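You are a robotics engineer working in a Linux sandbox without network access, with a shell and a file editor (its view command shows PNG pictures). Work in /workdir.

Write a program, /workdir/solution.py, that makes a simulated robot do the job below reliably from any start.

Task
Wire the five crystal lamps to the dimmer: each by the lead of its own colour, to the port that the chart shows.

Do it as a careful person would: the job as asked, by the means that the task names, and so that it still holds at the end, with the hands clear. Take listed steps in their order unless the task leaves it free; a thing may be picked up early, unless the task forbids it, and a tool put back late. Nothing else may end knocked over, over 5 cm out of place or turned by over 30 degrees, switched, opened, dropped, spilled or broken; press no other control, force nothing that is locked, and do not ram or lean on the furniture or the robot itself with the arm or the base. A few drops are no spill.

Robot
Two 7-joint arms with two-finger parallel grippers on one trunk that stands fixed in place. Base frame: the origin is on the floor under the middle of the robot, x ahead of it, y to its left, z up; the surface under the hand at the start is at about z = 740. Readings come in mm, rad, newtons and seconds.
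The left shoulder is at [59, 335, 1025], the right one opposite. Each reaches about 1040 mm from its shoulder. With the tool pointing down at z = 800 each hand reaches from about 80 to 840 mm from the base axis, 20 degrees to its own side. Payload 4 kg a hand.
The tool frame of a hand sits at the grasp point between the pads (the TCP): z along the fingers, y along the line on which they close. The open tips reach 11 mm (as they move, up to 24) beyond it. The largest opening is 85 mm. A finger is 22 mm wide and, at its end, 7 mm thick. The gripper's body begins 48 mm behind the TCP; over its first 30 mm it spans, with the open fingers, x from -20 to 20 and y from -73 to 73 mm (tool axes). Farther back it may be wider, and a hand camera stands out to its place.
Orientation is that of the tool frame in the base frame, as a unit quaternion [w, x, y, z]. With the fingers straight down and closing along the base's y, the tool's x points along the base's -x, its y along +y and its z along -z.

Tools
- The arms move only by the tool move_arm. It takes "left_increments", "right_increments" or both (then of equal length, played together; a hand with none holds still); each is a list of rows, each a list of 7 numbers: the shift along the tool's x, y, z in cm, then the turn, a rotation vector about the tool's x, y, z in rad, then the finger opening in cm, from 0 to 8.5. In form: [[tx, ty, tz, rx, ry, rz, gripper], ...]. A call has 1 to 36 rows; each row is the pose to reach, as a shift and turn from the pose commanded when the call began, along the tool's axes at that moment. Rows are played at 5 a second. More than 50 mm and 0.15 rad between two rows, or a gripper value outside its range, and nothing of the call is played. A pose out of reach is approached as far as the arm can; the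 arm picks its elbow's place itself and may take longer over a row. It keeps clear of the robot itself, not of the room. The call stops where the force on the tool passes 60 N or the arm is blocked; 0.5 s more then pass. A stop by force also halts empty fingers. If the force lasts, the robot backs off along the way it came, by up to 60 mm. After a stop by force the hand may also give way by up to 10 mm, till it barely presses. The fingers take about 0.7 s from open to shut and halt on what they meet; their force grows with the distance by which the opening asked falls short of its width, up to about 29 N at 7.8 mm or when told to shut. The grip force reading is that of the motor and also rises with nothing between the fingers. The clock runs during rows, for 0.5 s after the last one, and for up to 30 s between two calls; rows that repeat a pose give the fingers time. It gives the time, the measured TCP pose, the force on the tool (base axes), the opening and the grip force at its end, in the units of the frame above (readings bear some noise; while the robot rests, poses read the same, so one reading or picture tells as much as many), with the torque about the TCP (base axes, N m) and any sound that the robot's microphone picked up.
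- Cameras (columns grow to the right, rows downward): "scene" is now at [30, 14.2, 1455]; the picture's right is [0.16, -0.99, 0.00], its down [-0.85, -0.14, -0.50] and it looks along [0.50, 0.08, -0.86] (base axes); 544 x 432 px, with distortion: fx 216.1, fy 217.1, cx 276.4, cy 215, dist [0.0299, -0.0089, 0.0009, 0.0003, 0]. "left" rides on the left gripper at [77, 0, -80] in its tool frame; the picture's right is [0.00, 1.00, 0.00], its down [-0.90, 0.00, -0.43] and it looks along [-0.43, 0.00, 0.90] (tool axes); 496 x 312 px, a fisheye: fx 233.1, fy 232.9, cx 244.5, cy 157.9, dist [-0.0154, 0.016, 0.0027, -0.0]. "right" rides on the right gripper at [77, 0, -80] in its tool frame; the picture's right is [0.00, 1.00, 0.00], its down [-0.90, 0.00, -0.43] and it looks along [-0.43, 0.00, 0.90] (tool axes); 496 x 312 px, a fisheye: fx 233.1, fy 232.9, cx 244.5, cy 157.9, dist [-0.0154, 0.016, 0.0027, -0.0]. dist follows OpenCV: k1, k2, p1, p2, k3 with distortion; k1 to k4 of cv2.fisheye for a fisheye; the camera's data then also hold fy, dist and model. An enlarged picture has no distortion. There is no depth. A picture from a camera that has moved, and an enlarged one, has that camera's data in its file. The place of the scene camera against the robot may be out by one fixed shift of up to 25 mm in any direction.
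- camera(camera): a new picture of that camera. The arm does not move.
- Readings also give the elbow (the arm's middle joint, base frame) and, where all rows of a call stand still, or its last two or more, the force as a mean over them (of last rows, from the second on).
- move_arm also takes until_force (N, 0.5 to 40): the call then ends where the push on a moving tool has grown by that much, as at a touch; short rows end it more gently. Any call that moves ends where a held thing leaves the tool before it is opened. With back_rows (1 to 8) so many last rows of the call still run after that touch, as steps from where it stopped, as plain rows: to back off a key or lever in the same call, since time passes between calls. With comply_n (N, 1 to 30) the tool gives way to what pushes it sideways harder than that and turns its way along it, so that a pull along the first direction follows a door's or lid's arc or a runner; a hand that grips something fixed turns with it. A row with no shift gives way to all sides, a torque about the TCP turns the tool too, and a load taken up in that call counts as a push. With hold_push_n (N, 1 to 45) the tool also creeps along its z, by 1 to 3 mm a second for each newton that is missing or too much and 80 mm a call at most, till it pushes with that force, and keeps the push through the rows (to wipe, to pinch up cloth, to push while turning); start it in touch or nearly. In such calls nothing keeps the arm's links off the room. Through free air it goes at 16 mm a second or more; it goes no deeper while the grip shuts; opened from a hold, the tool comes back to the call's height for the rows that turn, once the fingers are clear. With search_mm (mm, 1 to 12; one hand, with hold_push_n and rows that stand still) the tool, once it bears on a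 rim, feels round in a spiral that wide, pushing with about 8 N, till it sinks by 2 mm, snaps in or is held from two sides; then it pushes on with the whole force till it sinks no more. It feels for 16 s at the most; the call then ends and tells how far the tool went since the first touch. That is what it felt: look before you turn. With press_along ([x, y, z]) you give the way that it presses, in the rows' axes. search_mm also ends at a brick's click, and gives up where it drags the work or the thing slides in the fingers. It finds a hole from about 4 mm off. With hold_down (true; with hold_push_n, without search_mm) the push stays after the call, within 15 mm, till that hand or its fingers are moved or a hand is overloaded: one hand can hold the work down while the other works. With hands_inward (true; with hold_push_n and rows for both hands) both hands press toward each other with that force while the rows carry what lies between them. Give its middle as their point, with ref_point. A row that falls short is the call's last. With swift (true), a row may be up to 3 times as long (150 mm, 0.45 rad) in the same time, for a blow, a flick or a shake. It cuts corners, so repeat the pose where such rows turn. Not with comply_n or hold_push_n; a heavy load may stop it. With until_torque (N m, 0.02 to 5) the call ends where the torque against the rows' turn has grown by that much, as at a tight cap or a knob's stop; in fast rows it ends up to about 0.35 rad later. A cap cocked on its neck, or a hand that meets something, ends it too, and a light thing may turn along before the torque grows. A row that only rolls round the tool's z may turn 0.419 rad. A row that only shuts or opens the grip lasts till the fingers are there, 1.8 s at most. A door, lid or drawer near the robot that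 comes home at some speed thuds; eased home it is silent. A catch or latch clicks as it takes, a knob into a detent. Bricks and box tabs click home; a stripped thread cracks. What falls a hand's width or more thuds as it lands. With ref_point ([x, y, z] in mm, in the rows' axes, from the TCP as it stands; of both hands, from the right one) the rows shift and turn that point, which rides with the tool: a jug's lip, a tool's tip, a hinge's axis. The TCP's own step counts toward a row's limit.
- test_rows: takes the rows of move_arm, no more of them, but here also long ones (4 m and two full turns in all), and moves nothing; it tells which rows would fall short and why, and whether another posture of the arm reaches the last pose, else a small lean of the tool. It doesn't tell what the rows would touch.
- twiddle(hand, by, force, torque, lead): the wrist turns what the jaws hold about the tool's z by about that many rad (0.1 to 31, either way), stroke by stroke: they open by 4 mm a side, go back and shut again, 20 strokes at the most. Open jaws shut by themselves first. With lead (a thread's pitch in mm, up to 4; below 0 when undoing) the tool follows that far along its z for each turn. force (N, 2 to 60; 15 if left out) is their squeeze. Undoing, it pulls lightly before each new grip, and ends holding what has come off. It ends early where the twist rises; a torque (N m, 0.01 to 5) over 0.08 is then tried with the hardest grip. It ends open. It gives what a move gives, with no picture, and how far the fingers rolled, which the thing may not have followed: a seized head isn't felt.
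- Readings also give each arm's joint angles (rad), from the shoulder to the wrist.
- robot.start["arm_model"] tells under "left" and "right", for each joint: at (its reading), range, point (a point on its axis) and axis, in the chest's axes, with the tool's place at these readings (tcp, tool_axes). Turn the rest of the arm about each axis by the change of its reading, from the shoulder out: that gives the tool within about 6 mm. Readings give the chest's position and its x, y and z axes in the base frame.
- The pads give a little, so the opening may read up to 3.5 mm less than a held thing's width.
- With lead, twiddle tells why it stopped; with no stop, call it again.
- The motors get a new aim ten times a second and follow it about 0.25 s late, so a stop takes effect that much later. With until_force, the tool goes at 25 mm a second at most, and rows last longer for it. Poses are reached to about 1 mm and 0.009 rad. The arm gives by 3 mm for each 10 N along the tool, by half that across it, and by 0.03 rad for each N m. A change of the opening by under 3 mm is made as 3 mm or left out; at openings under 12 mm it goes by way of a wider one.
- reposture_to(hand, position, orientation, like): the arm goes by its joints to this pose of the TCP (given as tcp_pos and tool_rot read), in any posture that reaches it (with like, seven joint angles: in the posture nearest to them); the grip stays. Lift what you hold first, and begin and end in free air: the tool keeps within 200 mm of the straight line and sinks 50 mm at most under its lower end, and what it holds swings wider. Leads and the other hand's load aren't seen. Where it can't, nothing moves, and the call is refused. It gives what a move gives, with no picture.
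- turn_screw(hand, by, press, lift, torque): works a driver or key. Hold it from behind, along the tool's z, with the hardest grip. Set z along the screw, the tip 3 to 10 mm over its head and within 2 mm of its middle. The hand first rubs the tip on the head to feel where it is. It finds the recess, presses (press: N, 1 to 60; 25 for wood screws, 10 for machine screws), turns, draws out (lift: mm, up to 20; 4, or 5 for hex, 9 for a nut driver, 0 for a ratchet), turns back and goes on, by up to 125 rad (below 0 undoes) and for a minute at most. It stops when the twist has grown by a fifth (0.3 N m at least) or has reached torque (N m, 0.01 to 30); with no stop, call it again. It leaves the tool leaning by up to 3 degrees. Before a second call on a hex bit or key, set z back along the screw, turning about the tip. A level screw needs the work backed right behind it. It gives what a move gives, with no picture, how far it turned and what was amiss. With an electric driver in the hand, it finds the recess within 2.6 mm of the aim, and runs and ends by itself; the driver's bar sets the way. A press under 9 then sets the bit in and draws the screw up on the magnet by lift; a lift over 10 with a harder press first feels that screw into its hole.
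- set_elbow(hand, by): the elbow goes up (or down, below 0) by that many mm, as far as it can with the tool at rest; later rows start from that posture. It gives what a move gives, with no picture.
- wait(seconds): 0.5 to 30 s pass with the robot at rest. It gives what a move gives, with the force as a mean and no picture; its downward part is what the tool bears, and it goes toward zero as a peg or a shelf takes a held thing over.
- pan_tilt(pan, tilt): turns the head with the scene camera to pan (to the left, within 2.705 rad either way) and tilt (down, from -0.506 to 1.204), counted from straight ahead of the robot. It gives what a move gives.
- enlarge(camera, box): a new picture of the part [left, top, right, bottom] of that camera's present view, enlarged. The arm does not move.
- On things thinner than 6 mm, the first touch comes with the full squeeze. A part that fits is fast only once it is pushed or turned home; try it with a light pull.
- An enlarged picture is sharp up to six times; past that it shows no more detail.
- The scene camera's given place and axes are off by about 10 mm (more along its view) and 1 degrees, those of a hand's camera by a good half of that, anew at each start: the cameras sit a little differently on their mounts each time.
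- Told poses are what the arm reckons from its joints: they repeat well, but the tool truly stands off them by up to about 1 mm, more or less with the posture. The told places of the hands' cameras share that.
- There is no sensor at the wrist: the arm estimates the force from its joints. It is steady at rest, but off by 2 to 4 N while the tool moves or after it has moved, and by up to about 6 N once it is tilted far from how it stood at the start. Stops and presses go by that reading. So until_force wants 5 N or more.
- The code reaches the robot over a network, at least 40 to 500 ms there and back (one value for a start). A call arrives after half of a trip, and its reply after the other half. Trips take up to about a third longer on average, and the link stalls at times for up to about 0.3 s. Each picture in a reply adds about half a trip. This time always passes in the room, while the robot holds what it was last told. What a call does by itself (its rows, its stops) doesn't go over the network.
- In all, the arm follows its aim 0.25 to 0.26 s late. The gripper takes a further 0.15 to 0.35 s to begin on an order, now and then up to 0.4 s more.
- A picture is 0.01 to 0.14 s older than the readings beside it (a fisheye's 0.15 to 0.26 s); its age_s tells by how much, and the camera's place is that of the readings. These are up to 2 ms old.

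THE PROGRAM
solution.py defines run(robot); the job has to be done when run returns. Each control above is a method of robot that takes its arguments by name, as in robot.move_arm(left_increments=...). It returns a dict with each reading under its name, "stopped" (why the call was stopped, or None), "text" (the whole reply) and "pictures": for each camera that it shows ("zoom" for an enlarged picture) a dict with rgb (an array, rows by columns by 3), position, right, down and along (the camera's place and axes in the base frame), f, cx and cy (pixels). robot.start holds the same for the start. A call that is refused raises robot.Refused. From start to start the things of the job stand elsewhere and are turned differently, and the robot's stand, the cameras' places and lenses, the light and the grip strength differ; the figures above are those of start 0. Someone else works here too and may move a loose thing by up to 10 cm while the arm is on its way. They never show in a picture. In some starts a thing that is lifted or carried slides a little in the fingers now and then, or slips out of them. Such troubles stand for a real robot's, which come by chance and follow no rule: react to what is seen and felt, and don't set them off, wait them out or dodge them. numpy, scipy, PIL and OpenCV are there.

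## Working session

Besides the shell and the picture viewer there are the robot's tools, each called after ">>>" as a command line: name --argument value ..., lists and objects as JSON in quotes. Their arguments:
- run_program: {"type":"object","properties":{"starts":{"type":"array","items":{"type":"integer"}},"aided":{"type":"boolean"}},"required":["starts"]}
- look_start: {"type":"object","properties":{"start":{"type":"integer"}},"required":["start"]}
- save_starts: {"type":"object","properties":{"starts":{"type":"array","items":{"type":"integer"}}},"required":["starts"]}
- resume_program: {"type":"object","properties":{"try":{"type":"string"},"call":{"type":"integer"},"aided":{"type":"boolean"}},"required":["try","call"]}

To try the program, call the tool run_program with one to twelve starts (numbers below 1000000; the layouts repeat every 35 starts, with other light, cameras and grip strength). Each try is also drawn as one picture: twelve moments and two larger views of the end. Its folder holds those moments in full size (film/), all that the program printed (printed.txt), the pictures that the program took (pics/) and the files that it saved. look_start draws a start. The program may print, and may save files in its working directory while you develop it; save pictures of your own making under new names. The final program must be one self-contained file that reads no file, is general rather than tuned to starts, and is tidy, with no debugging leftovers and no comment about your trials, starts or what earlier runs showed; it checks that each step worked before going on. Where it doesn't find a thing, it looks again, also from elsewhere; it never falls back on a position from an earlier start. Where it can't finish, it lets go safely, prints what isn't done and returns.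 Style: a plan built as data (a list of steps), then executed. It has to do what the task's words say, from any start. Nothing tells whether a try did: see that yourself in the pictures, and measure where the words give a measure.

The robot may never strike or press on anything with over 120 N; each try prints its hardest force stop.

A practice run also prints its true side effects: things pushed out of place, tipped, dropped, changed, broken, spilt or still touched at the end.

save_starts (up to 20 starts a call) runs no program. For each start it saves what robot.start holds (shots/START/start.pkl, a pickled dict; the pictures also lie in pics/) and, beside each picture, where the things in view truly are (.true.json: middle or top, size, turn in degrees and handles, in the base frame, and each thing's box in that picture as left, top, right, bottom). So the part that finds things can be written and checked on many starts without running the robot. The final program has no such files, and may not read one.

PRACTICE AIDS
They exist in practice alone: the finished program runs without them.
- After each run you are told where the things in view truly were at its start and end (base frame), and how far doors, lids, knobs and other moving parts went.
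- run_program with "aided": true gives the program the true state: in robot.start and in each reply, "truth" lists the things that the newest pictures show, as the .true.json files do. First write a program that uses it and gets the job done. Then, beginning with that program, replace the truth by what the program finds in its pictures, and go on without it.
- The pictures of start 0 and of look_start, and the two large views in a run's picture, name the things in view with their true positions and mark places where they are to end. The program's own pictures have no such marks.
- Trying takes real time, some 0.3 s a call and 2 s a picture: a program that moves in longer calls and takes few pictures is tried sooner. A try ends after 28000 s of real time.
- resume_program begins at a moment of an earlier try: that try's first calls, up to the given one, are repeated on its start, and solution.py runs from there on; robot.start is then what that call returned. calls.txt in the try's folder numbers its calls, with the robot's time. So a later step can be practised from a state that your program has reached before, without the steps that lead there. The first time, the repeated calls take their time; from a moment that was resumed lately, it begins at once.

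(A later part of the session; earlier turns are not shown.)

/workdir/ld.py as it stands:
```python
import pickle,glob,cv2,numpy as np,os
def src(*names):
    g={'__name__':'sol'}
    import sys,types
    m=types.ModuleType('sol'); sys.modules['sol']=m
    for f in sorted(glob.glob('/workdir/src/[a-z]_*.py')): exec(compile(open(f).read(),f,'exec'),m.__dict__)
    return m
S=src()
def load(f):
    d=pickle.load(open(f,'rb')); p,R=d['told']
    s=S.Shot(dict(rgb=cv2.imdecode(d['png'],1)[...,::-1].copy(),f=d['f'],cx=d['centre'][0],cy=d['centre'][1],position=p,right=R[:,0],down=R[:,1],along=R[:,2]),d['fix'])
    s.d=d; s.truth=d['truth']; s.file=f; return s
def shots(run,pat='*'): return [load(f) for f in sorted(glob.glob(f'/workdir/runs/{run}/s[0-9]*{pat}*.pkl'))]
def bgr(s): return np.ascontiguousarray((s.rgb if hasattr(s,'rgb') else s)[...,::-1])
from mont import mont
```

```bash
cd /workdir; head -3 runs/043_start46/log.txt | cut -c1-700; sed -n 30,45p runs/043_start46/calls.txt | cut -c1-400; grep -n "short" runs/043_start38/log.txt | cut -c1-400; cat src/dev.py; cat lg.sh
```

```text
c7 s3 t7 survey (624.0,-130.0,770.0|1.8) purple:(613.0,-283.0,770.0|-3.4) orange:(652.0,202.0,770.0|24.1) blue:(679.0,-397.0,770.0|-3.4) white:(628.0,53.0,770.0|14.9) green:(612.0,-502.0,770.0|-29.8)
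c24 s12 t30 cal left 35 0.13 [-0.64 -6.0 3.9 -0.002 0.006 0.014] (618.3,-127.6,770.0|1.8)
c40 s19 t54   short right [-4.2 13.9 -2.5] [0.20 1.2 -0.20] 122 rad) right joints allow a turn about the tool's z of: [0.0, -6.109] chest position: [0.0, -0.1, 1024.7] chest axes: [[1.0, 0.0, 0.0], [0.0, 1.0, 0.0], [0.0, 0.0, 1.0]] head pan, tilt: [0.0, 0.951]
30 41.2 s move_arm
31 41.4 s enlarge
32 43.4 s move_arm
33 43.6 s enlarge
34 45.9 s move_arm
35 46.2 s enlarge
36 48.2 s move_arm
37 48.5 s enlarge
38 51.2 s move_arm
39 51.4 s enlarge
40 53.5 s move_arm
41 54.4 s move_arm
42 55.3 s move_arm
43 57.0 s move_arm
44 58.3 s move_arm
45 58.5 s enlarge
65:c136 s44 t207   short left [0.10 1.6 -3.4] [-1.8 0.10 -0.10]  left joints allow a turn about the tool's z of: [1.396, -5.76] chest position: [0.1, 0.1, 1024.8] chest axes: [[1.0, 0.0001, 0.0], [-0.0001, 1.0, 0.0], [0.0, 0.0, 1.0]] head pan, tilt: [0.002, 0.949]
189:c320 s82 t555   short right [-1.6 -0.63 -3.5] [-0.30 -0.40 2.6] 4.8] right joints allow a turn about the tool's z of: [6.283, -0.175] chest position: [-0.1, 0.1, 1024.9] chest axes: [[1.0, 0.0, 0.0], [0.0, 1.0, 0.0], [0.0, 0.0, 1.0]] head pan, tilt: [0.002, 0.949]
263:c422 s103 t742   short left [2.4 0.30 -2.7] [0.000 -2.3 0.90] 07.1] left joints allow a turn about the tool's z of: [1.396, -5.934] chest position: [0.0, -0.1, 1024.7] chest axes: [[1.0, 0.0, 0.0], [0.0, 1.0, 0.0], [0.0, 0.0, 1.0]] head pan, tilt: [0.002, 0.949]
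276:c445 s112 t779   short right [-15.7 7.5 -50.5] [-2.1 -1.4 0.10]  rad) right joints allow a turn about the tool's z of: [3.84, -2.443] chest position: [0.0, -0.1, 1024.7] chest axes: [[1.0, 0.0, 0.0], [0.0, 1.0, 0.0], [0.0, 0.0, 1.0]] head pan, tilt: [0.002, 0.949]
277:c446 s112 t780   short right [-14.7 6.4 -49.0] [0.30 -2.2 -1.6]  rad) right joints allow a turn about the tool's z of: [3.84, -2.443] chest position: [0.0, -0.1, 1024.7] chest axes: [[1.0, 0.0, 0.0], [0.0, 1.0, 0.0], [0.0, 0.0, 1.0]] head pan, tilt: [0.002, 0.949]
278:c447 s112 t781   short right [-14.2 5.9 -48.1] [-1.3 0.70 -1.2]  rad) right joints allow a turn about the tool's z of: [3.84, -2.443] chest position: [0.0, -0.1, 1024.7] chest axes: [[1.0, 0.0, 0.0], [0.0, 1.0, 0.0], [0.0, 0.0, 1.0]] head pan, tilt: [0.002, 0.949]
281:c450 s112 t789 TROUBLE the right hand fell short of its pose
291:c467 s118 t818   short right [-17.7 2.9 -46.3] [-1.9 -1.8 -0.90] rad) right joints allow a turn about the tool's z of: [4.363, -2.269] chest position: [0.0, -0.1, 1024.7] chest axes: [[1.0, 0.0, 0.0], [0.0, 1.0, 0.0], [0.0, 0.0, 1.0]] head pan, tilt: [0.002, 0.949]
292:c468 s118 t818   short right [-15.7 3.2 -43.5] [-1.9 -2.6 -2.2] rad) right joints allow a turn about the tool's z of: [4.363, -2.269] chest position: [0.0, -0.1, 1024.7] chest axes: [[1.0, 0.0, 0.0], [0.0, 1.0, 0.0], [0.0, 0.0, 1.0]] head pan, tilt: [0.002, 0.949]
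293:c469 s118 t819   short right [-13.9 2.1 -40.6] [-3.1 -1.1 -2.0] rad) right joints allow a turn about the tool's z of: [4.363, -2.269] chest position: [0.0, -0.1, 1024.7] chest axes: [[1.0, 0.0, 0.0], [0.0, 1.0, 0.0], [0.0, 0.0, 1.0]] head pan, tilt: [0.002, 0.949]
296:c472 s118 t830 TROUBLE the right hand fell short of its pose

import pickle as _pk, json as _js
_log = {"n": 0, "truth": None, "tag": ""}
def _hook(robot):
    class R:
        start = robot.start; Refused = robot.Refused
        def __getattr__(s, k):
            fn = getattr(robot, k)
            def call(**a):
                r = fn(**a); _log["calls"] = _log.get("calls", 0) + 1; _log["t"] = r.get("time_s", _log.get("t"))
                for line in r["text"].split("\n"):
                    if "heard" in line and line.strip() != "heard: snap": note("   HEARD", line)
                if "truth" in r and k == "enlarge": _log["truth"] = r["truth"]
                return r
            return call
    return R()
_look = Rig.look
def _dlook(self, camera, points):
    import sys
    s = _look(self, camera, points); _log["n"] += 1
    who = sys._getframe(1).f_code.co_name
    s.name = f"s{_log['n']:03d}_{who}_{camera}"; s.truth = _log["truth"]
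    _pk.dump(dict(png=cv2.imencode('.png', s.rgb[..., ::-1])[1], f=s.f, centre=s.centre, told=s.told, fix=self.fix[camera].copy(), truth=_log["truth"], camera=camera,
                  pose=None if camera == "scene" else self.pose(camera), call=_log.get("calls"), points=np.array(points), tag=_log["tag"],
                  width=None if camera == "scene" else self.width(camera)), open(s.name + ".pkl", "wb"))
    return s
Rig.look = _dlook
def _fmt(v):
    if isinstance(v, (Fixture, Plug)): return f"({v.centre[0]:.1f},{v.centre[1]:.1f},{v.centre[2]:.1f}|{np.degrees(v.yaw):.1f})"
    if isinstance(v, Grip): return f"<{v.hand[0]}{v.tilt},{v.kind},y{v.turn:.1f}>"
    if isinstance(v, dict): return " ".join(f"{k}:{_fmt(x)}" for k, x in v.items())
    if isinstance(v, (list, tuple, np.ndarray)): return "[" + " ".join(_fmt(x) for x in v) + "]"
    if isinstance(v, (float, np.floating)): return f"{v:.1f}" if abs(v) >= 1 else f"{v:.3f}" if abs(v) < .05 else f"{v:.2f}"
    return str(v)
def note(*a):
    open("log.txt", "a").write(f"c{_log.get('calls')} s{_log['n']} t{_log.get('t') or 0:.0f} " + " ".join(_fmt(x) for x in a) + "\n")
def truth(shot, name, plug=None):
    T = [t for t in (shot.truth or []) if t["name"].endswith(name + (" plug" if plug else ""))]
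    if not T: return ""
    if plug is None: return "T", [(t["name"], t["centre"], t["yaw"] + 90) for t in T]
    t = min(T, key=lambda t: np.linalg.norm(t["centre"] - plug.centre))
    return "T", np.array([plug.axis, leftward(plug.yaw), UP]) @ (t["centre"] - plug.centre), np.degrees(wrap(np.radians(t["yaw"] + 90) - plug.yaw)), t.get("tilt")
import dataclasses as _dc
def _plain(v):
    if _dc.is_dataclass(v) and not isinstance(v, type): return {"__dc__": type(v).__name__, **{f.name: _plain(getattr(v, f.name)) for f in _dc.fields(v)}}
    if isinstance(v, dict): return {k: _plain(x) for k, x in v.items()}
    if isinstance(v, (list, tuple)): return type(v)(_plain(x) for x in v)
    return v
def _rich(v):
        d = {k: _rich(x) for k, x in v.items() if k != "__dc__"}
        return globals()[v["__dc__"]](**d) if "__dc__" in v else d
    if isinstance(v, (list, tuple)): return type(v)(_rich(x) for x in v)
    return v
def save_state(job, tag=""):
    rig = {k: v for k, v in vars(job.rig).items() if k not in ("robot", "reading", "lens")}
    lens = {c: {k: (np.zeros(np.shape(v), np.uint8) if k == "rgb" else v) for k, v in p.items()} for c, p in job.rig.lens.items()}
    import gzip
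    _pk.dump((_plain({k: v for k, v in vars(job).items() if k not in ("rig", "table")}), _plain(rig), lens, dict(_log, truth=None)), gzip.open(f"state_{_log.get('calls', 0)}.gz", "wb"))
    note("STATE", tag)
def restore(robot, run, call):
    import gzip
    j, r, lens, log = _pk.load(gzip.open(f"/workdir/runs/{run}/state_{call}.gz"))
    job = Job.__new__(Job); job.rig = Rig.__new__(Rig); vars(job).update(_rich(j)); vars(job.rig).update(_rich(r))
    job.rig.robot = _hook(robot); job.rig.reading = robot.start; job.rig.lens = lens; _log.update(log)
    return job
#!/bin/bash
# lg.sh run from to
awk -v a=$2 -v b=$3 '{n=substr($1,2)+0; if(n>=a&&n<=b) print}' /workdir/runs/$1/log.txt | grep -v -E "parked|STATE${4:+|$4}" | sed 's/,746.8|/|/g; s/,770.0|/|/g; s/0\.000/0/g; s/the //g' | cut -c1-${W:-165}
```

```bash
cd /workdir; W=220 ./lg.sh 043_start38 420 500 "  to " | cut -c1-230; ls runs/043_start38 | head -20; sed -n 440,447p runs/043_start38/calls.txt
```

```text
c422 s103 t742   short left [2.4 0.30 -2.7] [0 -2.3 0.90] 07.1] left joints allow a turn about tool's z of: [1.396, -5.934] chest position: [0.0, -0.1, 1024.7] chest axes: [[1.0, 0.0, 0.0], [0.0, 1.0, 0.0], [0.0, 0.0, 1.
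c426 s106 t744 loose white [(418.0,-464.3|-22.5) (454.0,-354.3|-22.5)]
c428 s107 t746 examine white <r0.1,firm,y0.0> head (454.0,-354.3|-22.5) fine (451.3,-352.3|-18.9) 0.93 [T [-0.34 0.20 0.20] 0.90 90]
c428 s107 t746   options [156.8 14.8 70]
c431 s107 t753   shut <r0.1,light,y0.0> 6.0 [-2.3 -0.40 18.4] [2.4 -0.09 7.1]
c432 s107 t755 TROUBLE white lead was not gripped cleanly
c437 s110 t767 loose white [(452.0,-362.3|-30.0) (420.0,-464.3|-22.5)]
c439 s111 t769 examine white <r0.1,firm,y0.0> head (452.0,-362.3|-30.0) fine (447.3,-359.5|-24.6) 0.92 [T [0.84 -0.22 0.20] 0.56 90]
c439 s111 t769   options [256.8 64.0 70]
c442 s111 t776   shut <r0.1,light,y0.0> 13.6 [-0.60 -3.1 3.0] [1.1 -0.023 0.72]
c443 s112 t776   hold 13.6 0 0.20 -3.4 [T [-0.37 -0.20 1.2] -0.49 94]
c443 s112 t776   tipped 0.80 30
c445 s112 t779   short right [-15.7 7.5 -50.5] [-2.1 -1.4 0.10]  rad) right joints allow a turn about tool's z of: [3.84, -2.443] chest position: [0.0, -0.1, 1024.7] chest axes: [[1.0, 0.0, 0.0], [0.0, 1.0, 0.0], [0.0, 0
c446 s112 t780   short right [-14.7 6.4 -49.0] [0.30 -2.2 -1.6]  rad) right joints allow a turn about tool's z of: [3.84, -2.443] chest position: [0.0, -0.1, 1024.7] chest axes: [[1.0, 0.0, 0.0], [0.0, 1.0, 0.0], [0.0, 0
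c447 s112 t781   short right [-14.2 5.9 -48.1] [-1.3 0.70 -1.2]  rad) right joints allow a turn about tool's z of: [3.84, -2.443] chest position: [0.0, -0.1, 1024.7] chest axes: [[1.0, 0.0, 0.0], [0.0, 1.0, 0.0], [0.0, 0
c447 s112 t781   spot (488.0,-302.3|-22.9)
c447 s112 t781   lower (488.0,-302.3|-22.9) [-1.3 0.70 -1.2]
c450 s112 t789 TROUBLE right hand fell short of its pose
c455 s115 t801 loose white [(496.0,-304.3|-7.5) (418.0,-464.3|-22.5)]
c457 s116 t804 examine white <r0.1,firm,y0.0> head (496.0,-304.3|-7.5) fine (492.9,-303.2|-6.4) 0.95 [T [-1.9 -0.041 1.2] 0.43 84]
c457 s116 t804   options [0 14.0 70]
c460 s116 t811   shut <r0.1,firm,y0.0> 13.2 [-1.4 -0.70 4.0] [1.1 -0.019 1.3]
c461 s117 t811   hold 13.2 0 -1.2 2.9 [T [-2.9 -1.0 1.2] 0.66 84]
c464 s117 t814   shut <r0.1,light,y0.0> 13.6 [-1.7 -0.70 1.2] [0.60 -0.12 0.12]
c465 s118 t814   hold 13.6 0 -1.2 6.3 [T [-2.3 -0.90 1.2] 0.66 84]
c465 s118 t814   tipped 0.80 30
c467 s118 t818   short right [-17.7 2.9 -46.3] [-1.9 -1.8 -0.90] rad) right joints allow a turn about tool's z of: [4.363, -2.269] chest position: [0.0, -0.1, 1024.7] chest axes: [[1.0, 0.0, 0.0], [0.0, 1.0, 0.0], [0.0, 
c468 s118 t818   short right [-15.7 3.2 -43.5] [-1.9 -2.6 -2.2] rad) right joints allow a turn about tool's z of: [4.363, -2.269] chest position: [0.0, -0.1, 1024.7] chest axes: [[1.0, 0.0, 0.0], [0.0, 1.0, 0.0], [0.0, 0
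c469 s118 t819   short right [-13.9 2.1 -40.6] [-3.1 -1.1 -2.0] rad) right joints allow a turn about tool's z of: [4.363, -2.269] chest position: [0.0, -0.1, 1024.7] chest axes: [[1.0, 0.0, 0.0], [0.0, 1.0, 0.0], [0.0, 0
c469 s118 t819   spot (488.0,-170.3|0.0)
c469 s118 t819   lower (488.0,-170.3|0.0) [-3.1 -1.1 -2.0]
c472 s118 t830 TROUBLE right hand fell short of its pose
c477 s121 t842 loose white [(510.0,-160.3|37.5) (426.0,-476.3|-30.0)]
c479 s122 t848 examine white <l0.1,firm,y0.0> head (510.0,-160.3|37.5) fine (508.7,-160.9|34.9) 0.94 [T [-2.1 0.10 2.2] 3.1 82]
c479 s122 t848   options [0 14.0 70]
c482 s122 t854   shut <l0.1,firm,y0.0> 13.2 [-0.30 -0.60 1.8] [-0.06 -0.25 1.0]
c483 s123 t854   hold 13.2 0 -0.40 5.2 [T [-2.1 0.35 2.2] 3.4 82]
c486 s123 t858   shut <l0.1,light,y0.0> 13.2 [-1.7 0.40 0.20] [-0.50 0.55 0.12]
c487 s124 t858   hold 13.2 0 0.80 2.9 [T [-1.2 -0.20 2.2] 3.4 83]
c489 s124 t862   retake (560.0,-146.3|22.9)
c489 s124 t862   lower (560.0,-146.3|22.9) [1.6 -2.0 1.1]
c492 s124 t869   press 10 [-0.32 -1.5 1.4] [-3.2 3.3 15.8]
c493 s124 t870   press 14 [-0.27 -1.6 1.2] [-4.6 5.1 21.0]
c494 s124 t872   press 18 [0.48 -2.1 0.22] [-2.8 2.8 22.2]
c498 s124 t888   sight white lead in its lamp 90 -28.0 18.1 44.4
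c499 s125 t888   hole 3 [0.78 0.58 0] [4.6 6.0] [T [[selenite lamp [629.0 142.0 840.0] 5.0]]]
calls.txt
film
film.png
log.txt
pics
printed.txt
s001_tiles_scene.pkl
s002_tiles_scene.pkl
s003_tiles_scene.pkl
s004_study_chart_scene.pkl
s005_calibrate_left.pkl
s006_calibrate_left.pkl
s007_calibrate_left.pkl
s008_calibrate_left.pkl
s009_calibrate_left.pkl
s010_calibrate_left.pkl
s011_calibrate_left.pkl
s012_calibrate_left.pkl
s013_calibrate_right.pkl
s014_calibrate_right.pkl
440 772.0 s move_arm
441 774.4 s move_arm
442 775.8 s move_arm
443 775.8 s enlarge
444 776.8 s move_arm
445 779.3 s move_arm
446 780.2 s move_arm
447 781.0 s move_arm
```

```bash
cd /workdir; W=170 ./lg.sh 043_start37 358 395 "  to " ; echo; W=170 ./lg.sh 043_start39 94 120 "  to "; echo;  W=170 ./lg.sh 043_start39 322 350 "  to "; echo; W=170 ./lg.sh 043_start51 478 505 "  to "
```

```text
c359 s101 t700 loose green [(577.0,130.1|-37.5)]
c361 s102 t706 examine green <r0.1,firm,y0.2> head (577.0,130.1|-37.5) fine (574.7,127.9|-43.6) 0.99 [T [-7.0 -0.95 9.2] -0.43 100]
c361 s102 t706   options [153.8 64.0 70]
c364 s102 t714   shut <r0.1,light,y0.2> 13.2 [-0.30 2.0 1.4] [-0.23 -0.31 -0.18]
c365 s103 t714   hold 13.2 0 3.6 9.2 [T [-6.2 -0.35 6.2] 1.4 100]
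c367 s103 t720   retake (549.0,0.1|0.0)
c367 s103 t720   lower (549.0,0.1|0.0) [1.0 0.10 -0.80]
c370 s103 t731   press 10 [-0.033 -0.60 0.32] [-5.2 -5.3 18.3]
c374 s103 t749   sight green lead in its lamp 90 28.0 -18.1 41.5
c375 s104 t749   hole 3 [0.89 1.1 0] [-13.3 -13.6] [T [[onyx lamp [715.0 -334.0 809.0] -14.0]]]
c378 s105 t754   hold 13.2 0 -9.0 -6.9 [T [-10.0 -0.14 2.4] 1.6 100]
c378 s105 t754   spot (585.0,-35.9|0.0)
c378 s105 t754   lower (585.0,-35.9|0.0) [1.0 0.30 -0.60]
c381 s105 t771 TROUBLE green plug has shifted in fingers
c386 s108 t784 loose green [(581.0,-39.9|-45.0)]
c388 s109 t790 examine green <r0.1,firm,y0.0> head (581.0,-39.9|-45.0) fine (578.5,-37.9|-40.1) 0.92 [T [-0.23 0.99 1.2] -1.9 87]
c388 s109 t790   options [0 14.0 70]
c391 s109 t796   shut <r0.1,firm,y0.0> 13.5 [-0.40 1.0 1.9] [0.22 1.0 1.0]
c392 s110 t796   hold 13.5 0 0.20 3.4 [T [-0.56 -0.045 1.2] -0.72 87]
c395 s110 t800   shut <r0.1,light,y0.0> 13.5 [0.70 1.0 -2.2] [0.56 0.68 -0.28]

c95 s41 t152 examine green <r0.1,firm,y-0.4> head (454.0,-13.5|90.0) fine (454.7,-13.2|86.9) 0.91 [T [0.17 -0.25 1.2] 0.07 85]
c95 s41 t152   options [34.2 14.0 70]
c98 s41 t159   shut <r0.1,light,y-0.2> 13.6 [0 -0.20 0.30] [-0.98 0.27 -0.08]
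c99 s42 t159   hold 13.6 0.001 -5.2 6.3 [T [-5.1 0.35 1.2] 0.41 86]
c101 s42 t164   retake (530.0,-45.5|51.6)
c101 s42 t164   lower (530.0,-45.5|51.6) [0.60 -2.3 -1.3]
c104 s42 t174   press 10 [1.7 -0.46 0.52] [-2.2 -5.5 17.2]
c108 s42 t184   sight green lead in port 5 90 28.0 -30.6 45.1
c109 s43 t184   hole 5 [0.08 -0.034 0] [-11.0 -11.0] [T [[lamp dimmer [659.0 -31.0 774.0] -11.0]]]
c111 s43 t190   holder left 5 [62.5 [23.1 75 -42.0 0 0.15 0.20]]
c112 s43 t194   short left [-1.4 -0.22 -3.6] [-0.60 -0.40 0.70]  left joints allow a turn about tool's z of: [0.175, -6.283] chest position: [0.1, -0.2, 1024.7] chest axe
c114 s43 t197   touched [-0.29 -0.22 0.73] [0.70 0.50 3.3]
c115 s43 t199   HELD True [-0.19 -0.32 0.73] [-4.8 4.5 20.2]
c116 s44 t199   hold 13.2 0 -0.80 6.9 [T [-0.38 0.39 1.7] 1.2 84]
c118 s44 t205   spot (446.1,-81.5|17.2)
c118 s44 t205   lower (446.1,-81.5|17.2) [0.10 -1.3 -0.70]

c323 s91 t630 examine blue <r0.1,firm,y0.0> head (560.0,197.3|22.5) fine (554.9,195.2|20.8) 0.92 [T [0.92 -0.54 0.20] 0.20 90]
c323 s91 t630   options [50.0 14.0 70]
c326 s91 t638   shut <r0.1,light,y0.0> 13.6 [0.40 -2.5 1.0] [-0.08 0.11 0.12]
c327 s92 t638   hold 13.6 0 0.80 -0 [T [1.3 0.31 0.20] -0.55 90]
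c329 s92 t642   retake (558.0,147.3|0.0)
c329 s92 t642   lower (558.0,147.3|0.0) [-0.30 -1.4 0.40]
c332 s92 t650   press 10 [0.14 1.3 3.1] [-3.6 -5.2 18.2]
c333 s92 t652   press 14 [1.1 1.5 0.42] [-5.4 -5.8 20.1]
c337 s92 t675   sight blue lead in its lamp 90 28.0 -18.1 44.7
c338 s93 t675   hole 3 [0.38 -0.20 0] [-4.6 -4.6] [T [[agate lamp [669.0 -311.0 822.0] -4.0]]]
c341 s94 t681   hold 13.2 0 -0.80 -6.3 [T [1.0 0.66 0.90] -1.6 98]
c341 s94 t681   spot (558.0,99.3|0.0)
c341 s94 t681   lower (558.0,99.3|0.0) [1.2 -1.0 -0.80]
c344 s94 t706 TROUBLE blue plug has shifted in fingers
c346 s94 t720   short right [3.8 -0.70 2.2] [0.70 -0.60 -0.90]  right joints allow a turn about tool's z of: [5.76, -1.396] chest position: [-0.0, 0.0, 1025.0] chest axes
c350 s97 t721 loose blue [(416.0,139.3|60.0) (566.0,103.3|30.0)]

c478 s130 t944 loose blue [(544.6,65.5|90.0)]
c480 s131 t949 examine blue <l0.1,firm,y0.0> head (544.6,65.5|90.0) fine (543.9,63.6|91.3) 0.89 [T [-0.64 -0.09 0.20] 0.74 90]
c480 s131 t949   options [117.0 14.0 70]
c483 s131 t955   shut <l0.1,light,y0.0> 13.7 [-0.20 1.3 -1.9] [-0.30 -0.53 0.32]
c484 s132 t955   hold 13.7 0.012 -12.0 -0.57 [T [-15.4 -0.16 0.20] 0.38 90]
c486 s132 t959   retake (532.6,-18.5|22.9)
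c486 s132 t959   lower (532.6,-18.5|22.9) [0.30 0.50 -2.0]
c489 s132 t968   press 10 [0.12 0.40 0.62] [-5.8 5.1 16.7]
c493 s132 t980   sight blue lead in port 3 90 28.0 -6.9 61.4
c494 s133 t980   NOHOLE (714.6,-66.5|11.1) []
c495 s133 t983   sight blue lead in port 3 90 -28.0 32.4 52.1
c496 s134 t983   hole 3 [1.2 -1.9 0] [11.1 12.1] [T [[lamp dimmer [768.0 -56.0 774.0] 12.0]]]
c498 s134 t989   holder right 3 [125.9 [10.0 75 -30.0 0 0.30 0.20]]
c500 s134 t995   touched [-0.09 -0.45 -0.27] [-1.7 0.20 1.7]
c501 s134 t997   HELD True [0.012 -0.25 -0.27] [-8.6 -2.5 17.2]
c502 s135 t997   hold 13.3 0 -2.2 0.57 [T [-3.3 0.47 -0.67] 0.10 90]
c504 s135 t1002   spot (486.2,-44.1|0.0)
c504 s135 t1002   lower (486.2,-44.1|0.0) [-0.20 -1.1 -2.3]
```

```bash
cd /workdir; W=190 ./lg.sh 043_start39 416 570 "  to |short" | head -70; cat sv.py
```

```text
c423 s112 t885 loose white [(492.6,-418.5|-30.0) (542.6,-314.5|-30.0)]
c425 s113 t889 examine white <r0.1,firm,y0.2> head (542.6,-314.5|-30.0) fine (538.8,-311.8|-25.8) 0.93 [T [0.69 1.2 0.20] -0.15 90]
c425 s113 t889   options [154.5 14.0 70]
c427 s113 t895   high [4.3 3.5 13.0] [-2.7 -0.10 7.3] stopped in row 6 (right hand): force on tool changed
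c427 s113 t895 TROUBLE fingers did not get down to table
c432 s116 t907 loose white [(492.6,-418.5|-30.0) (542.6,-314.5|-30.0)]
c434 s117 t911 examine white <r0.1,firm,y0.2> head (542.6,-314.5|-30.0) fine (538.8,-311.5|-25.8) 0.93 [T [0.92 0.96 0.20] -0.25 90]
c434 s117 t911   options [144.2 64.0 70]
c436 s117 t916   high [2.9 1.7 13.0] [-0.40 -0.20 6.2] stopped in row 6 (right hand): force on tool changed
c436 s117 t916 TROUBLE fingers did not get down to table
c441 s120 t928 loose white [(492.6,-418.5|-30.0) (542.6,-314.5|-30.0)]
c443 s121 t932 examine white <r0.1,firm,y0.0> head (492.6,-418.5|-30.0) fine (488.1,-415.9|-25.8) 0.93 [T [0.83 0.28 0.20] -0.18 90]
c443 s121 t932   options [0 14.0 70]
c446 s121 t939   shut <r0.1,firm,y0.0> 13.2 [1.7 -1.9 2.8] [0.59 -0.71 1.1]
c447 s122 t939   hold 13.2 0 0.20 -0 [T [0.56 0.07 0.20] 0.57 90]
c450 s122 t958   sight white lead in port 4 90 -28.0 6.2 48.1
c451 s123 t958   NOHOLE (608.6,-20.5|-12.0) []
c452 s123 t962   sight white lead in port 4 90 28.0 -29.3 39.8
c453 s124 t962   hole 4 [-1.3 -0.66 0] [-12.0 -12.0] [T [[lamp dimmer [662.0 -31.0 774.0] -12.0]]]
c455 s124 t968   holder left 4 [42.7 [27.9 75 -36.0 0 0.15 0.40]]
c457 s124 t975   touched [-0.26 1.4 -0.12] [-3.1 -0.10 2.2]
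c458 s124 t977   HELD True [-0.06 1.3 -0.12] [-8.4 5.2 19.7]
c459 s125 t977   hold 13.2 0 -0.40 -0 [T [0.14 0.29 -0.46] -0.34 90]
c459 s125 t977   lined [[-0.17 -0.16 0]] [-0.10 -1.5 1.0]
c470 s125 t991   RESULT white lead in port 4 right True depth 1.3 stuck True roll 0.20
c478 s128 t1010 loose white [(549.1,-295.1|-15.0)]
c480 s129 t1015 examine white <r0.1,firm,y0.0> head (549.1,-295.1|-15.0) fine (545.5,-293.0|-14.5) 0.63 [T [1.5 0.39 0.20] 178.5 90]
c480 s129 t1015 TROUBLE white plug could not be made out
c485 s132 t1025 loose white [(549.1,-295.1|-15.0)]
c485 s132 t1025 DRAW white (549.1,-295.1|-15.0) 306.3 <l0.1,cord,y0.0> (396.5,-236.1|-45.2) (396.5,-146.1|-79.6)
c488 s133 t1032   cord (397.6,-235.1|-47.9) 0
c491 s133 t1039   shut <l0.1,cord,y0.0> 3.3 [-1.0 0.60 3.9] [0.53 -0.11 2.1]
c492 s133 t1041   lower (396.5,-146.1|-79.6) [-1.4 -1.6 0.90]
c500 s136 t1066 loose white [(461.1,-295.1|-67.5)]
c502 s137 t1073 examine white <l0.17,firm,y0.2> head (461.1,-295.1|-67.5) fine (462.4,-294.5|-72.1) 0.94 [T [-1.5 0.032 0.20] -176.9 92]
c502 s137 t1073   options [144.8 14.0 70]
c505 s137 t1080   shut <l0.17,light,y0.2> 13.2 [-0.60 -0.80 2.1] [0.013 -0.32 0.08]
c506 s138 t1080   hold 13.2 0.003 0.40 -4.0 [T [-0.61 -0.044 1.2] -175.5 94]
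c506 s138 t1080   tipped 0.80 30
c508 s138 t1084   SNAG left [459.4 -287.6 786.7] [1.5 0 1.8] stopped in row 5 (left hand): held thing left tool; th
c508 s138 t1084   lower (462.4,-294.5|-72.1) [1.5 0 1.8]
c511 s138 t1091 TROUBLE left hand was stopped: stopped in row 5 (left hand): held thing left tool; commanded pose is now measured one
c517 s141 t1108 loose white [(467.1,-297.1|-67.5)]
c519 s142 t1114 examine white <l0.17,firm,y0.2> head (467.1,-297.1|-67.5) fine (466.3,-293.5|-67.1) 0.93 [T [-1.9 -0.64 1.2] -176.9 96]
c519 s142 t1114   options [145.5 64.0 10]
c519 s142 t1114 DRAW white (466.3,-293.5|-67.1) 229.7 <r0.1,cord,y0.0> (352.5,-102.9|-106.5) (417.4,96.8|-108.0)
c524 s143 t1133   cord (349.1,-101.9|-101.5) 3.0
c527 s143 t1140   shut <r0.1,cord,y0.0> 2.4 [0.50 0.10 3.9] [-0.14 0.35 0.92]
c528 s143 t1142   lower (417.4,96.8|-108.0) [0.20 -1.4 -0.60]
c536 s146 t1170 loose white [(417.1,-93.1|-90.0)]
c538 s147 t1176 examine white <l0.1,firm,y0.2> head (417.1,-93.1|-90.0) fine (419.2,-90.1|-91.8) 0.84 [T [-0.05 -0.16 0.20] 0.76 90]
c538 s147 t1176   options [285.0 91.2 70]
c538 s147 t1176 DRAW white (419.2,-90.1|-91.8) 115.8 <r0.1,cord,y0.0> (417.1,-41.8|-90.0) (331.6,-69.6|-55.6)
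c542 s148 t1192   cord (416.9,-41.8|-89.9) 106.5
c542 s148 t1192 TROUBLE white cord does not lie free there
c547 s151 t1202 loose white [(417.1,-93.1|-90.0)]
c550 s152 t1210 examine white <l0.1,firm,y0.2> head (417.1,-93.1|-90.0) fine (418.9,-90.6|-91.7) 0.84 [T [-0.62 0.08 0.20] 0.67 90]
c550 s152 t1210   options [285.5 96.5 170]
c552 s152 t1215   high [-0.94 0.003 2.7] [-2.2 -2.4 4.8] None
c552 s152 t1215 TROUBLE fingers did not get down to table
c557 s155 t1230 loose white [(401.1,-91.1|-97.5)]
c560 s156 t1237 examine white <l0.1,firm,y0.4> head (401.1,-91.1|-97.5) fine (403.6,-91.1|-98.8) 0.93 [T [-0.008 -0.57 0.20] -0.23 90]
c560 s156 t1237   options [140.2 64.0 170]
c563 s156 t1244   shut <l0.1,light,y0.4> 13.2 [-2.3 -2.0 1.2] [-0.28 0.30 0.92]
c564 s157 t1244   hold 13.2 0 2.0 -0 [T [0.95 -0.57 0.20] 0.75 90]
c566 s157 t1248   retake (377.1,-177.1|-63.0)
c566 s157 t1248   lower (377.1,-177.1|-63.0) [-1.2 -0.80 0.20]
c569 s157 t1258   press 10 [1.5 0.21 1.4] [-2.0 1.5 17.9]
c570 s157 t1260   press 14 [1.5 0.21 1.3] [-3.1 4.0 24.8]
import sys
from ld import *
# sv.py run cols scale n1 n2 ...
run=sys.argv[1]; ims=[]
for n in sys.argv[4:]:
    r=run
    if ':' in n: r,n=n.split(':')
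    f=glob.glob(f'/workdir/runs/{r}/s{int(n):03d}_*.pkl')[0]
    im=bgr(load(f)).copy(); cv2.putText(im,r[-7:]+' '+os.path.basename(f)[:-4],(2,12),0,0.45,(0,255,255),1); ims.append(im)
mont(ims,'/workdir/v/a.png',int(sys.argv[2]),float(sys.argv[3]))
```

```bash
cd /workdir; python3 sv.py 043_start39 3 1.0 113 129 137 138 147 156
```

```text
(no output)
```

View /workdir/v/a.png

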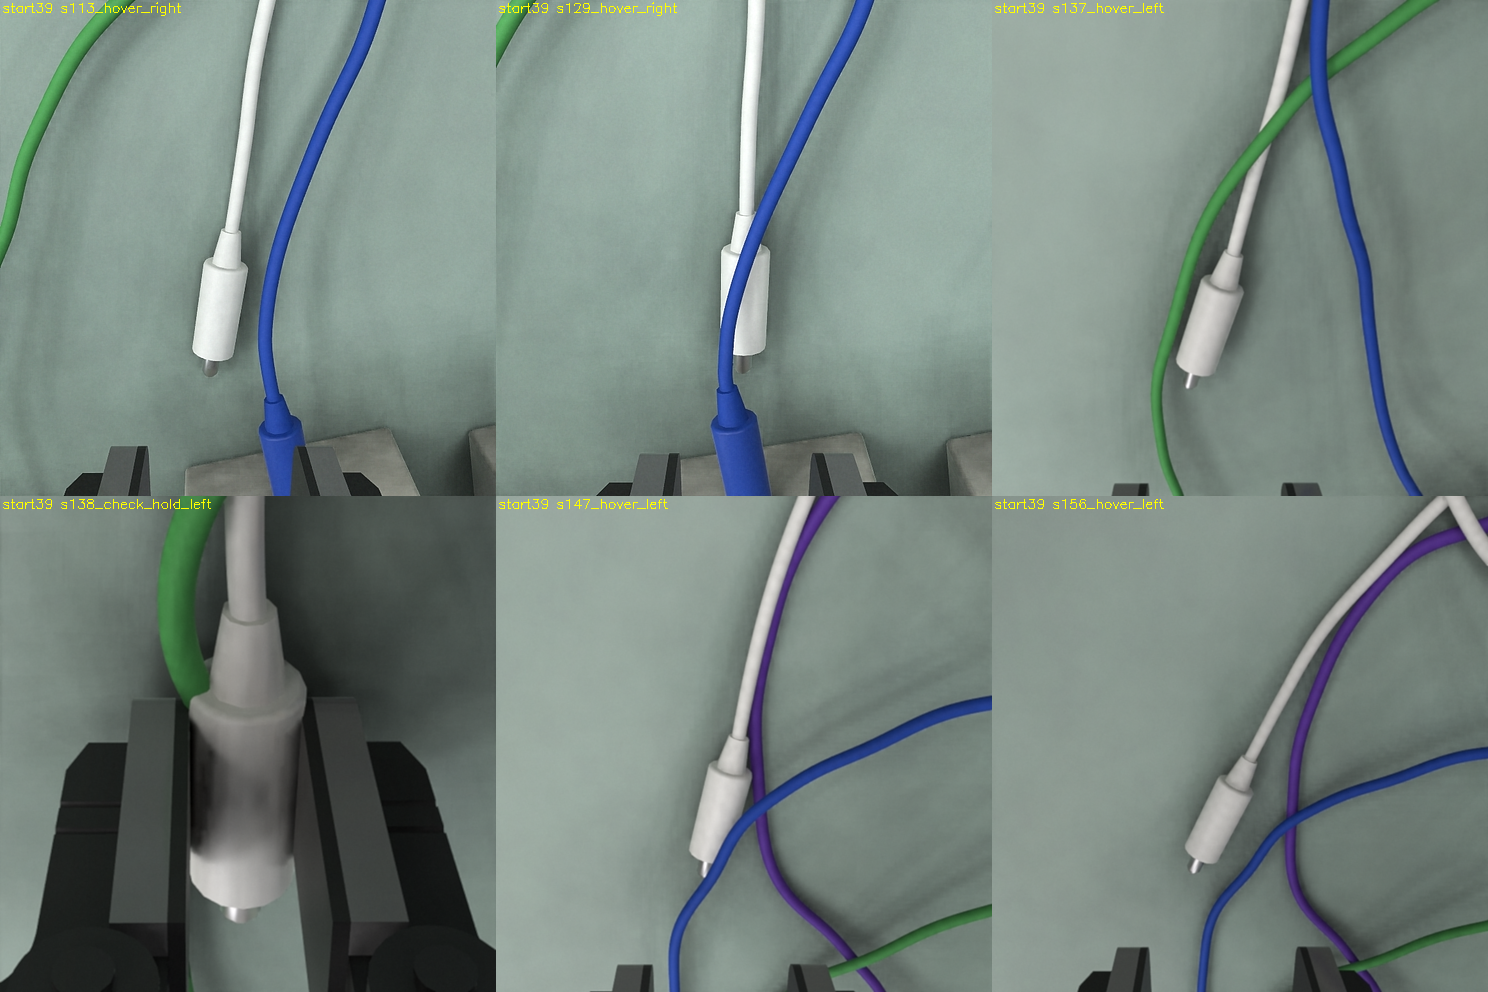

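```bash
cd /workdir; grep -h -E " press " runs/043_start*/log.txt | cut -c1-80; grep -h -E "SNAG|RISE|TIGHT|MOVED|UNDONE|HEARD|PRESSED|AGAIN" runs/043_start*/log.txt | cut -c1-150
```

```text
c370 s103 t731   press 10 [-0.033 -0.60 0.32] [-5.2 -5.3 18.3]
c401 s111 t812   press 10 [-0.32 0.30 3.4] [-8.2 -5.2 19.9]
c402 s111 t813   press 14 [0.87 1.7 1.0] [-7.3 -3.0 20.3]
c403 s111 t814   press 18 [1.1 1.8 0.32] [-7.7 -4.3 25.0]
c107 s42 t157   press 10 [-0.038 0.51 0.52] [-5.8 -5.2 23.6]
c160 s50 t255   press 10 [0.08 1.5 0.42] [-3.9 -2.4 19.6]
c207 s58 t336   press 10 [-0.45 1.00 0.72] [-7.4 -4.3 21.1]
c208 s58 t338   press 14 [-0.35 1.1 0.62] [-9.6 -5.5 28.6]
c310 s80 t531   press 10 [0.21 -1.1 0.22] [-3.4 1.3 19.9]
c492 s124 t869   press 10 [-0.32 -1.5 1.4] [-3.2 3.3 15.8]
c493 s124 t870   press 14 [-0.27 -1.6 1.2] [-4.6 5.1 21.0]
c494 s124 t872   press 18 [0.48 -2.1 0.22] [-2.8 2.8 22.2]
c531 s131 t947   press 10 [-0.18 -0.30 0.72] [-7.6 -5.6 22.0]
c532 s131 t948   press 14 [-0.18 -0.30 0.72] [-9.6 -6.4 30.2]
c533 s131 t949   press 18 [-0.18 -0.30 0.72] [-11.6 -7.5 38.1]
c104 s42 t174   press 10 [1.7 -0.46 0.52] [-2.2 -5.5 17.2]
c141 s50 t258   press 10 [0.05 1.4 0.32] [-4.4 -3.6 25.0]
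c332 s92 t650   press 10 [0.14 1.3 3.1] [-3.6 -5.2 18.2]
c333 s92 t652   press 14 [1.1 1.5 0.42] [-5.4 -5.8 20.1]
c365 s100 t754   press 10 [0.18 0.60 1.7] [-3.2 -5.6 15.5]
c366 s100 t755   press 14 [0.58 0.60 0.72] [-3.8 -5.9 21.1]
c367 s100 t756   press 18 [0.58 0.60 0.72] [-4.6 -7.7 27.0]
c569 s157 t1258   press 10 [1.5 0.21 1.4] [-2.0 1.5 17.9]
c570 s157 t1260   press 14 [1.5 0.21 1.3] [-3.1 4.0 24.8]
c571 s157 t1261   press 18 [1.5 0.21 1.3] [-4.0 6.2 31.2]
c293 s84 t556   press 10 [-0.15 -0.10 2.9] [-6.4 -4.7 21.1]
c294 s84 t557   press 14 [0.25 -0.20 2.1] [-7.4 -5.8 26.8]
c295 s84 t559   press 18 [0.85 0.49 0.62] [-7.8 -5.6 29.8]
c396 s108 t789   press 10 [0.17 0.80 3.1] [-4.1 -5.1 17.9]
c397 s108 t790   press 14 [0.27 1.5 2.6] [-5.3 -5.8 21.8]
c398 s108 t791   press 18 [0.37 1.6 2.1] [-6.4 -6.9 27.2]
c433 s115 t873   press 10 [-0.86 0.16 3.3] [-5.8 4.9 26.0]
c434 s115 t875   press 14 [-0.09 -0.83 1.1] [-4.0 4.6 28.1]
c435 s115 t876   press 18 [-0.09 -0.83 1.1] [-7.3 5.6 36.7]
c106 s43 t183   press 10 [-0.11 0.50 3.3] [-7.8 -2.5 17.9]
c107 s43 t184   press 14 [0.39 0.50 2.3] [-9.1 -4.1 22.7]
c108 s43 t186   press 18 [1.3 0.59 0.72] [-7.0 -5.6 25.9]
c253 s75 t508   press 10 [-0.53 -0.20 4.3] [-8.0 5.3 23.6]
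c254 s75 t510   press 14 [0.66 -1.3 0.62] [-6.0 3.4 23.7]
c293 s82 t592   press 10 [0.54 0.60 0.52] [-7.8 -1.9 17.0]
c466 s120 t982   press 10 [-0.07 -1.4 3.5] [-7.3 3.8 25.4]
c467 s120 t984   press 14 [0.67 -1.7 0.42] [-5.1 2.6 24.6]
c214 s69 t385   press 10 [-0.25 0.90 2.8] [-6.5 -3.5 15.7]
c215 s69 t386   press 14 [0.75 0.89 0.52] [-6.7 -1.5 17.4]
c489 s132 t968   press 10 [0.12 0.40 0.62] [-5.8 5.1 16.7]
c423 s118 t822   press 10 [-0.002 0.70 0.82] [-7.2 3.1 21.9]
c424 s118 t823   press 14 [0.10 0.70 0.72] [-9.0 4.0 27.9]
c425 s118 t824   press 18 [0.20 0.60 0.62] [-11.0 5.3 35.4]
c317 s91 t606   SNAG left [464.2 173.4 800.7] [0.70 0.60 -1.9] stopped in row 4 (left hand): the force on the tool changed by
c508 s138 t1084   SNAG left [459.4 -287.6 786.7] [1.5 0.000 1.8] stopped in row 5 (left hand): the held thing left the tool; th
c119 s44 t181   AGAIN [2.3 2.9 -0.029]
```

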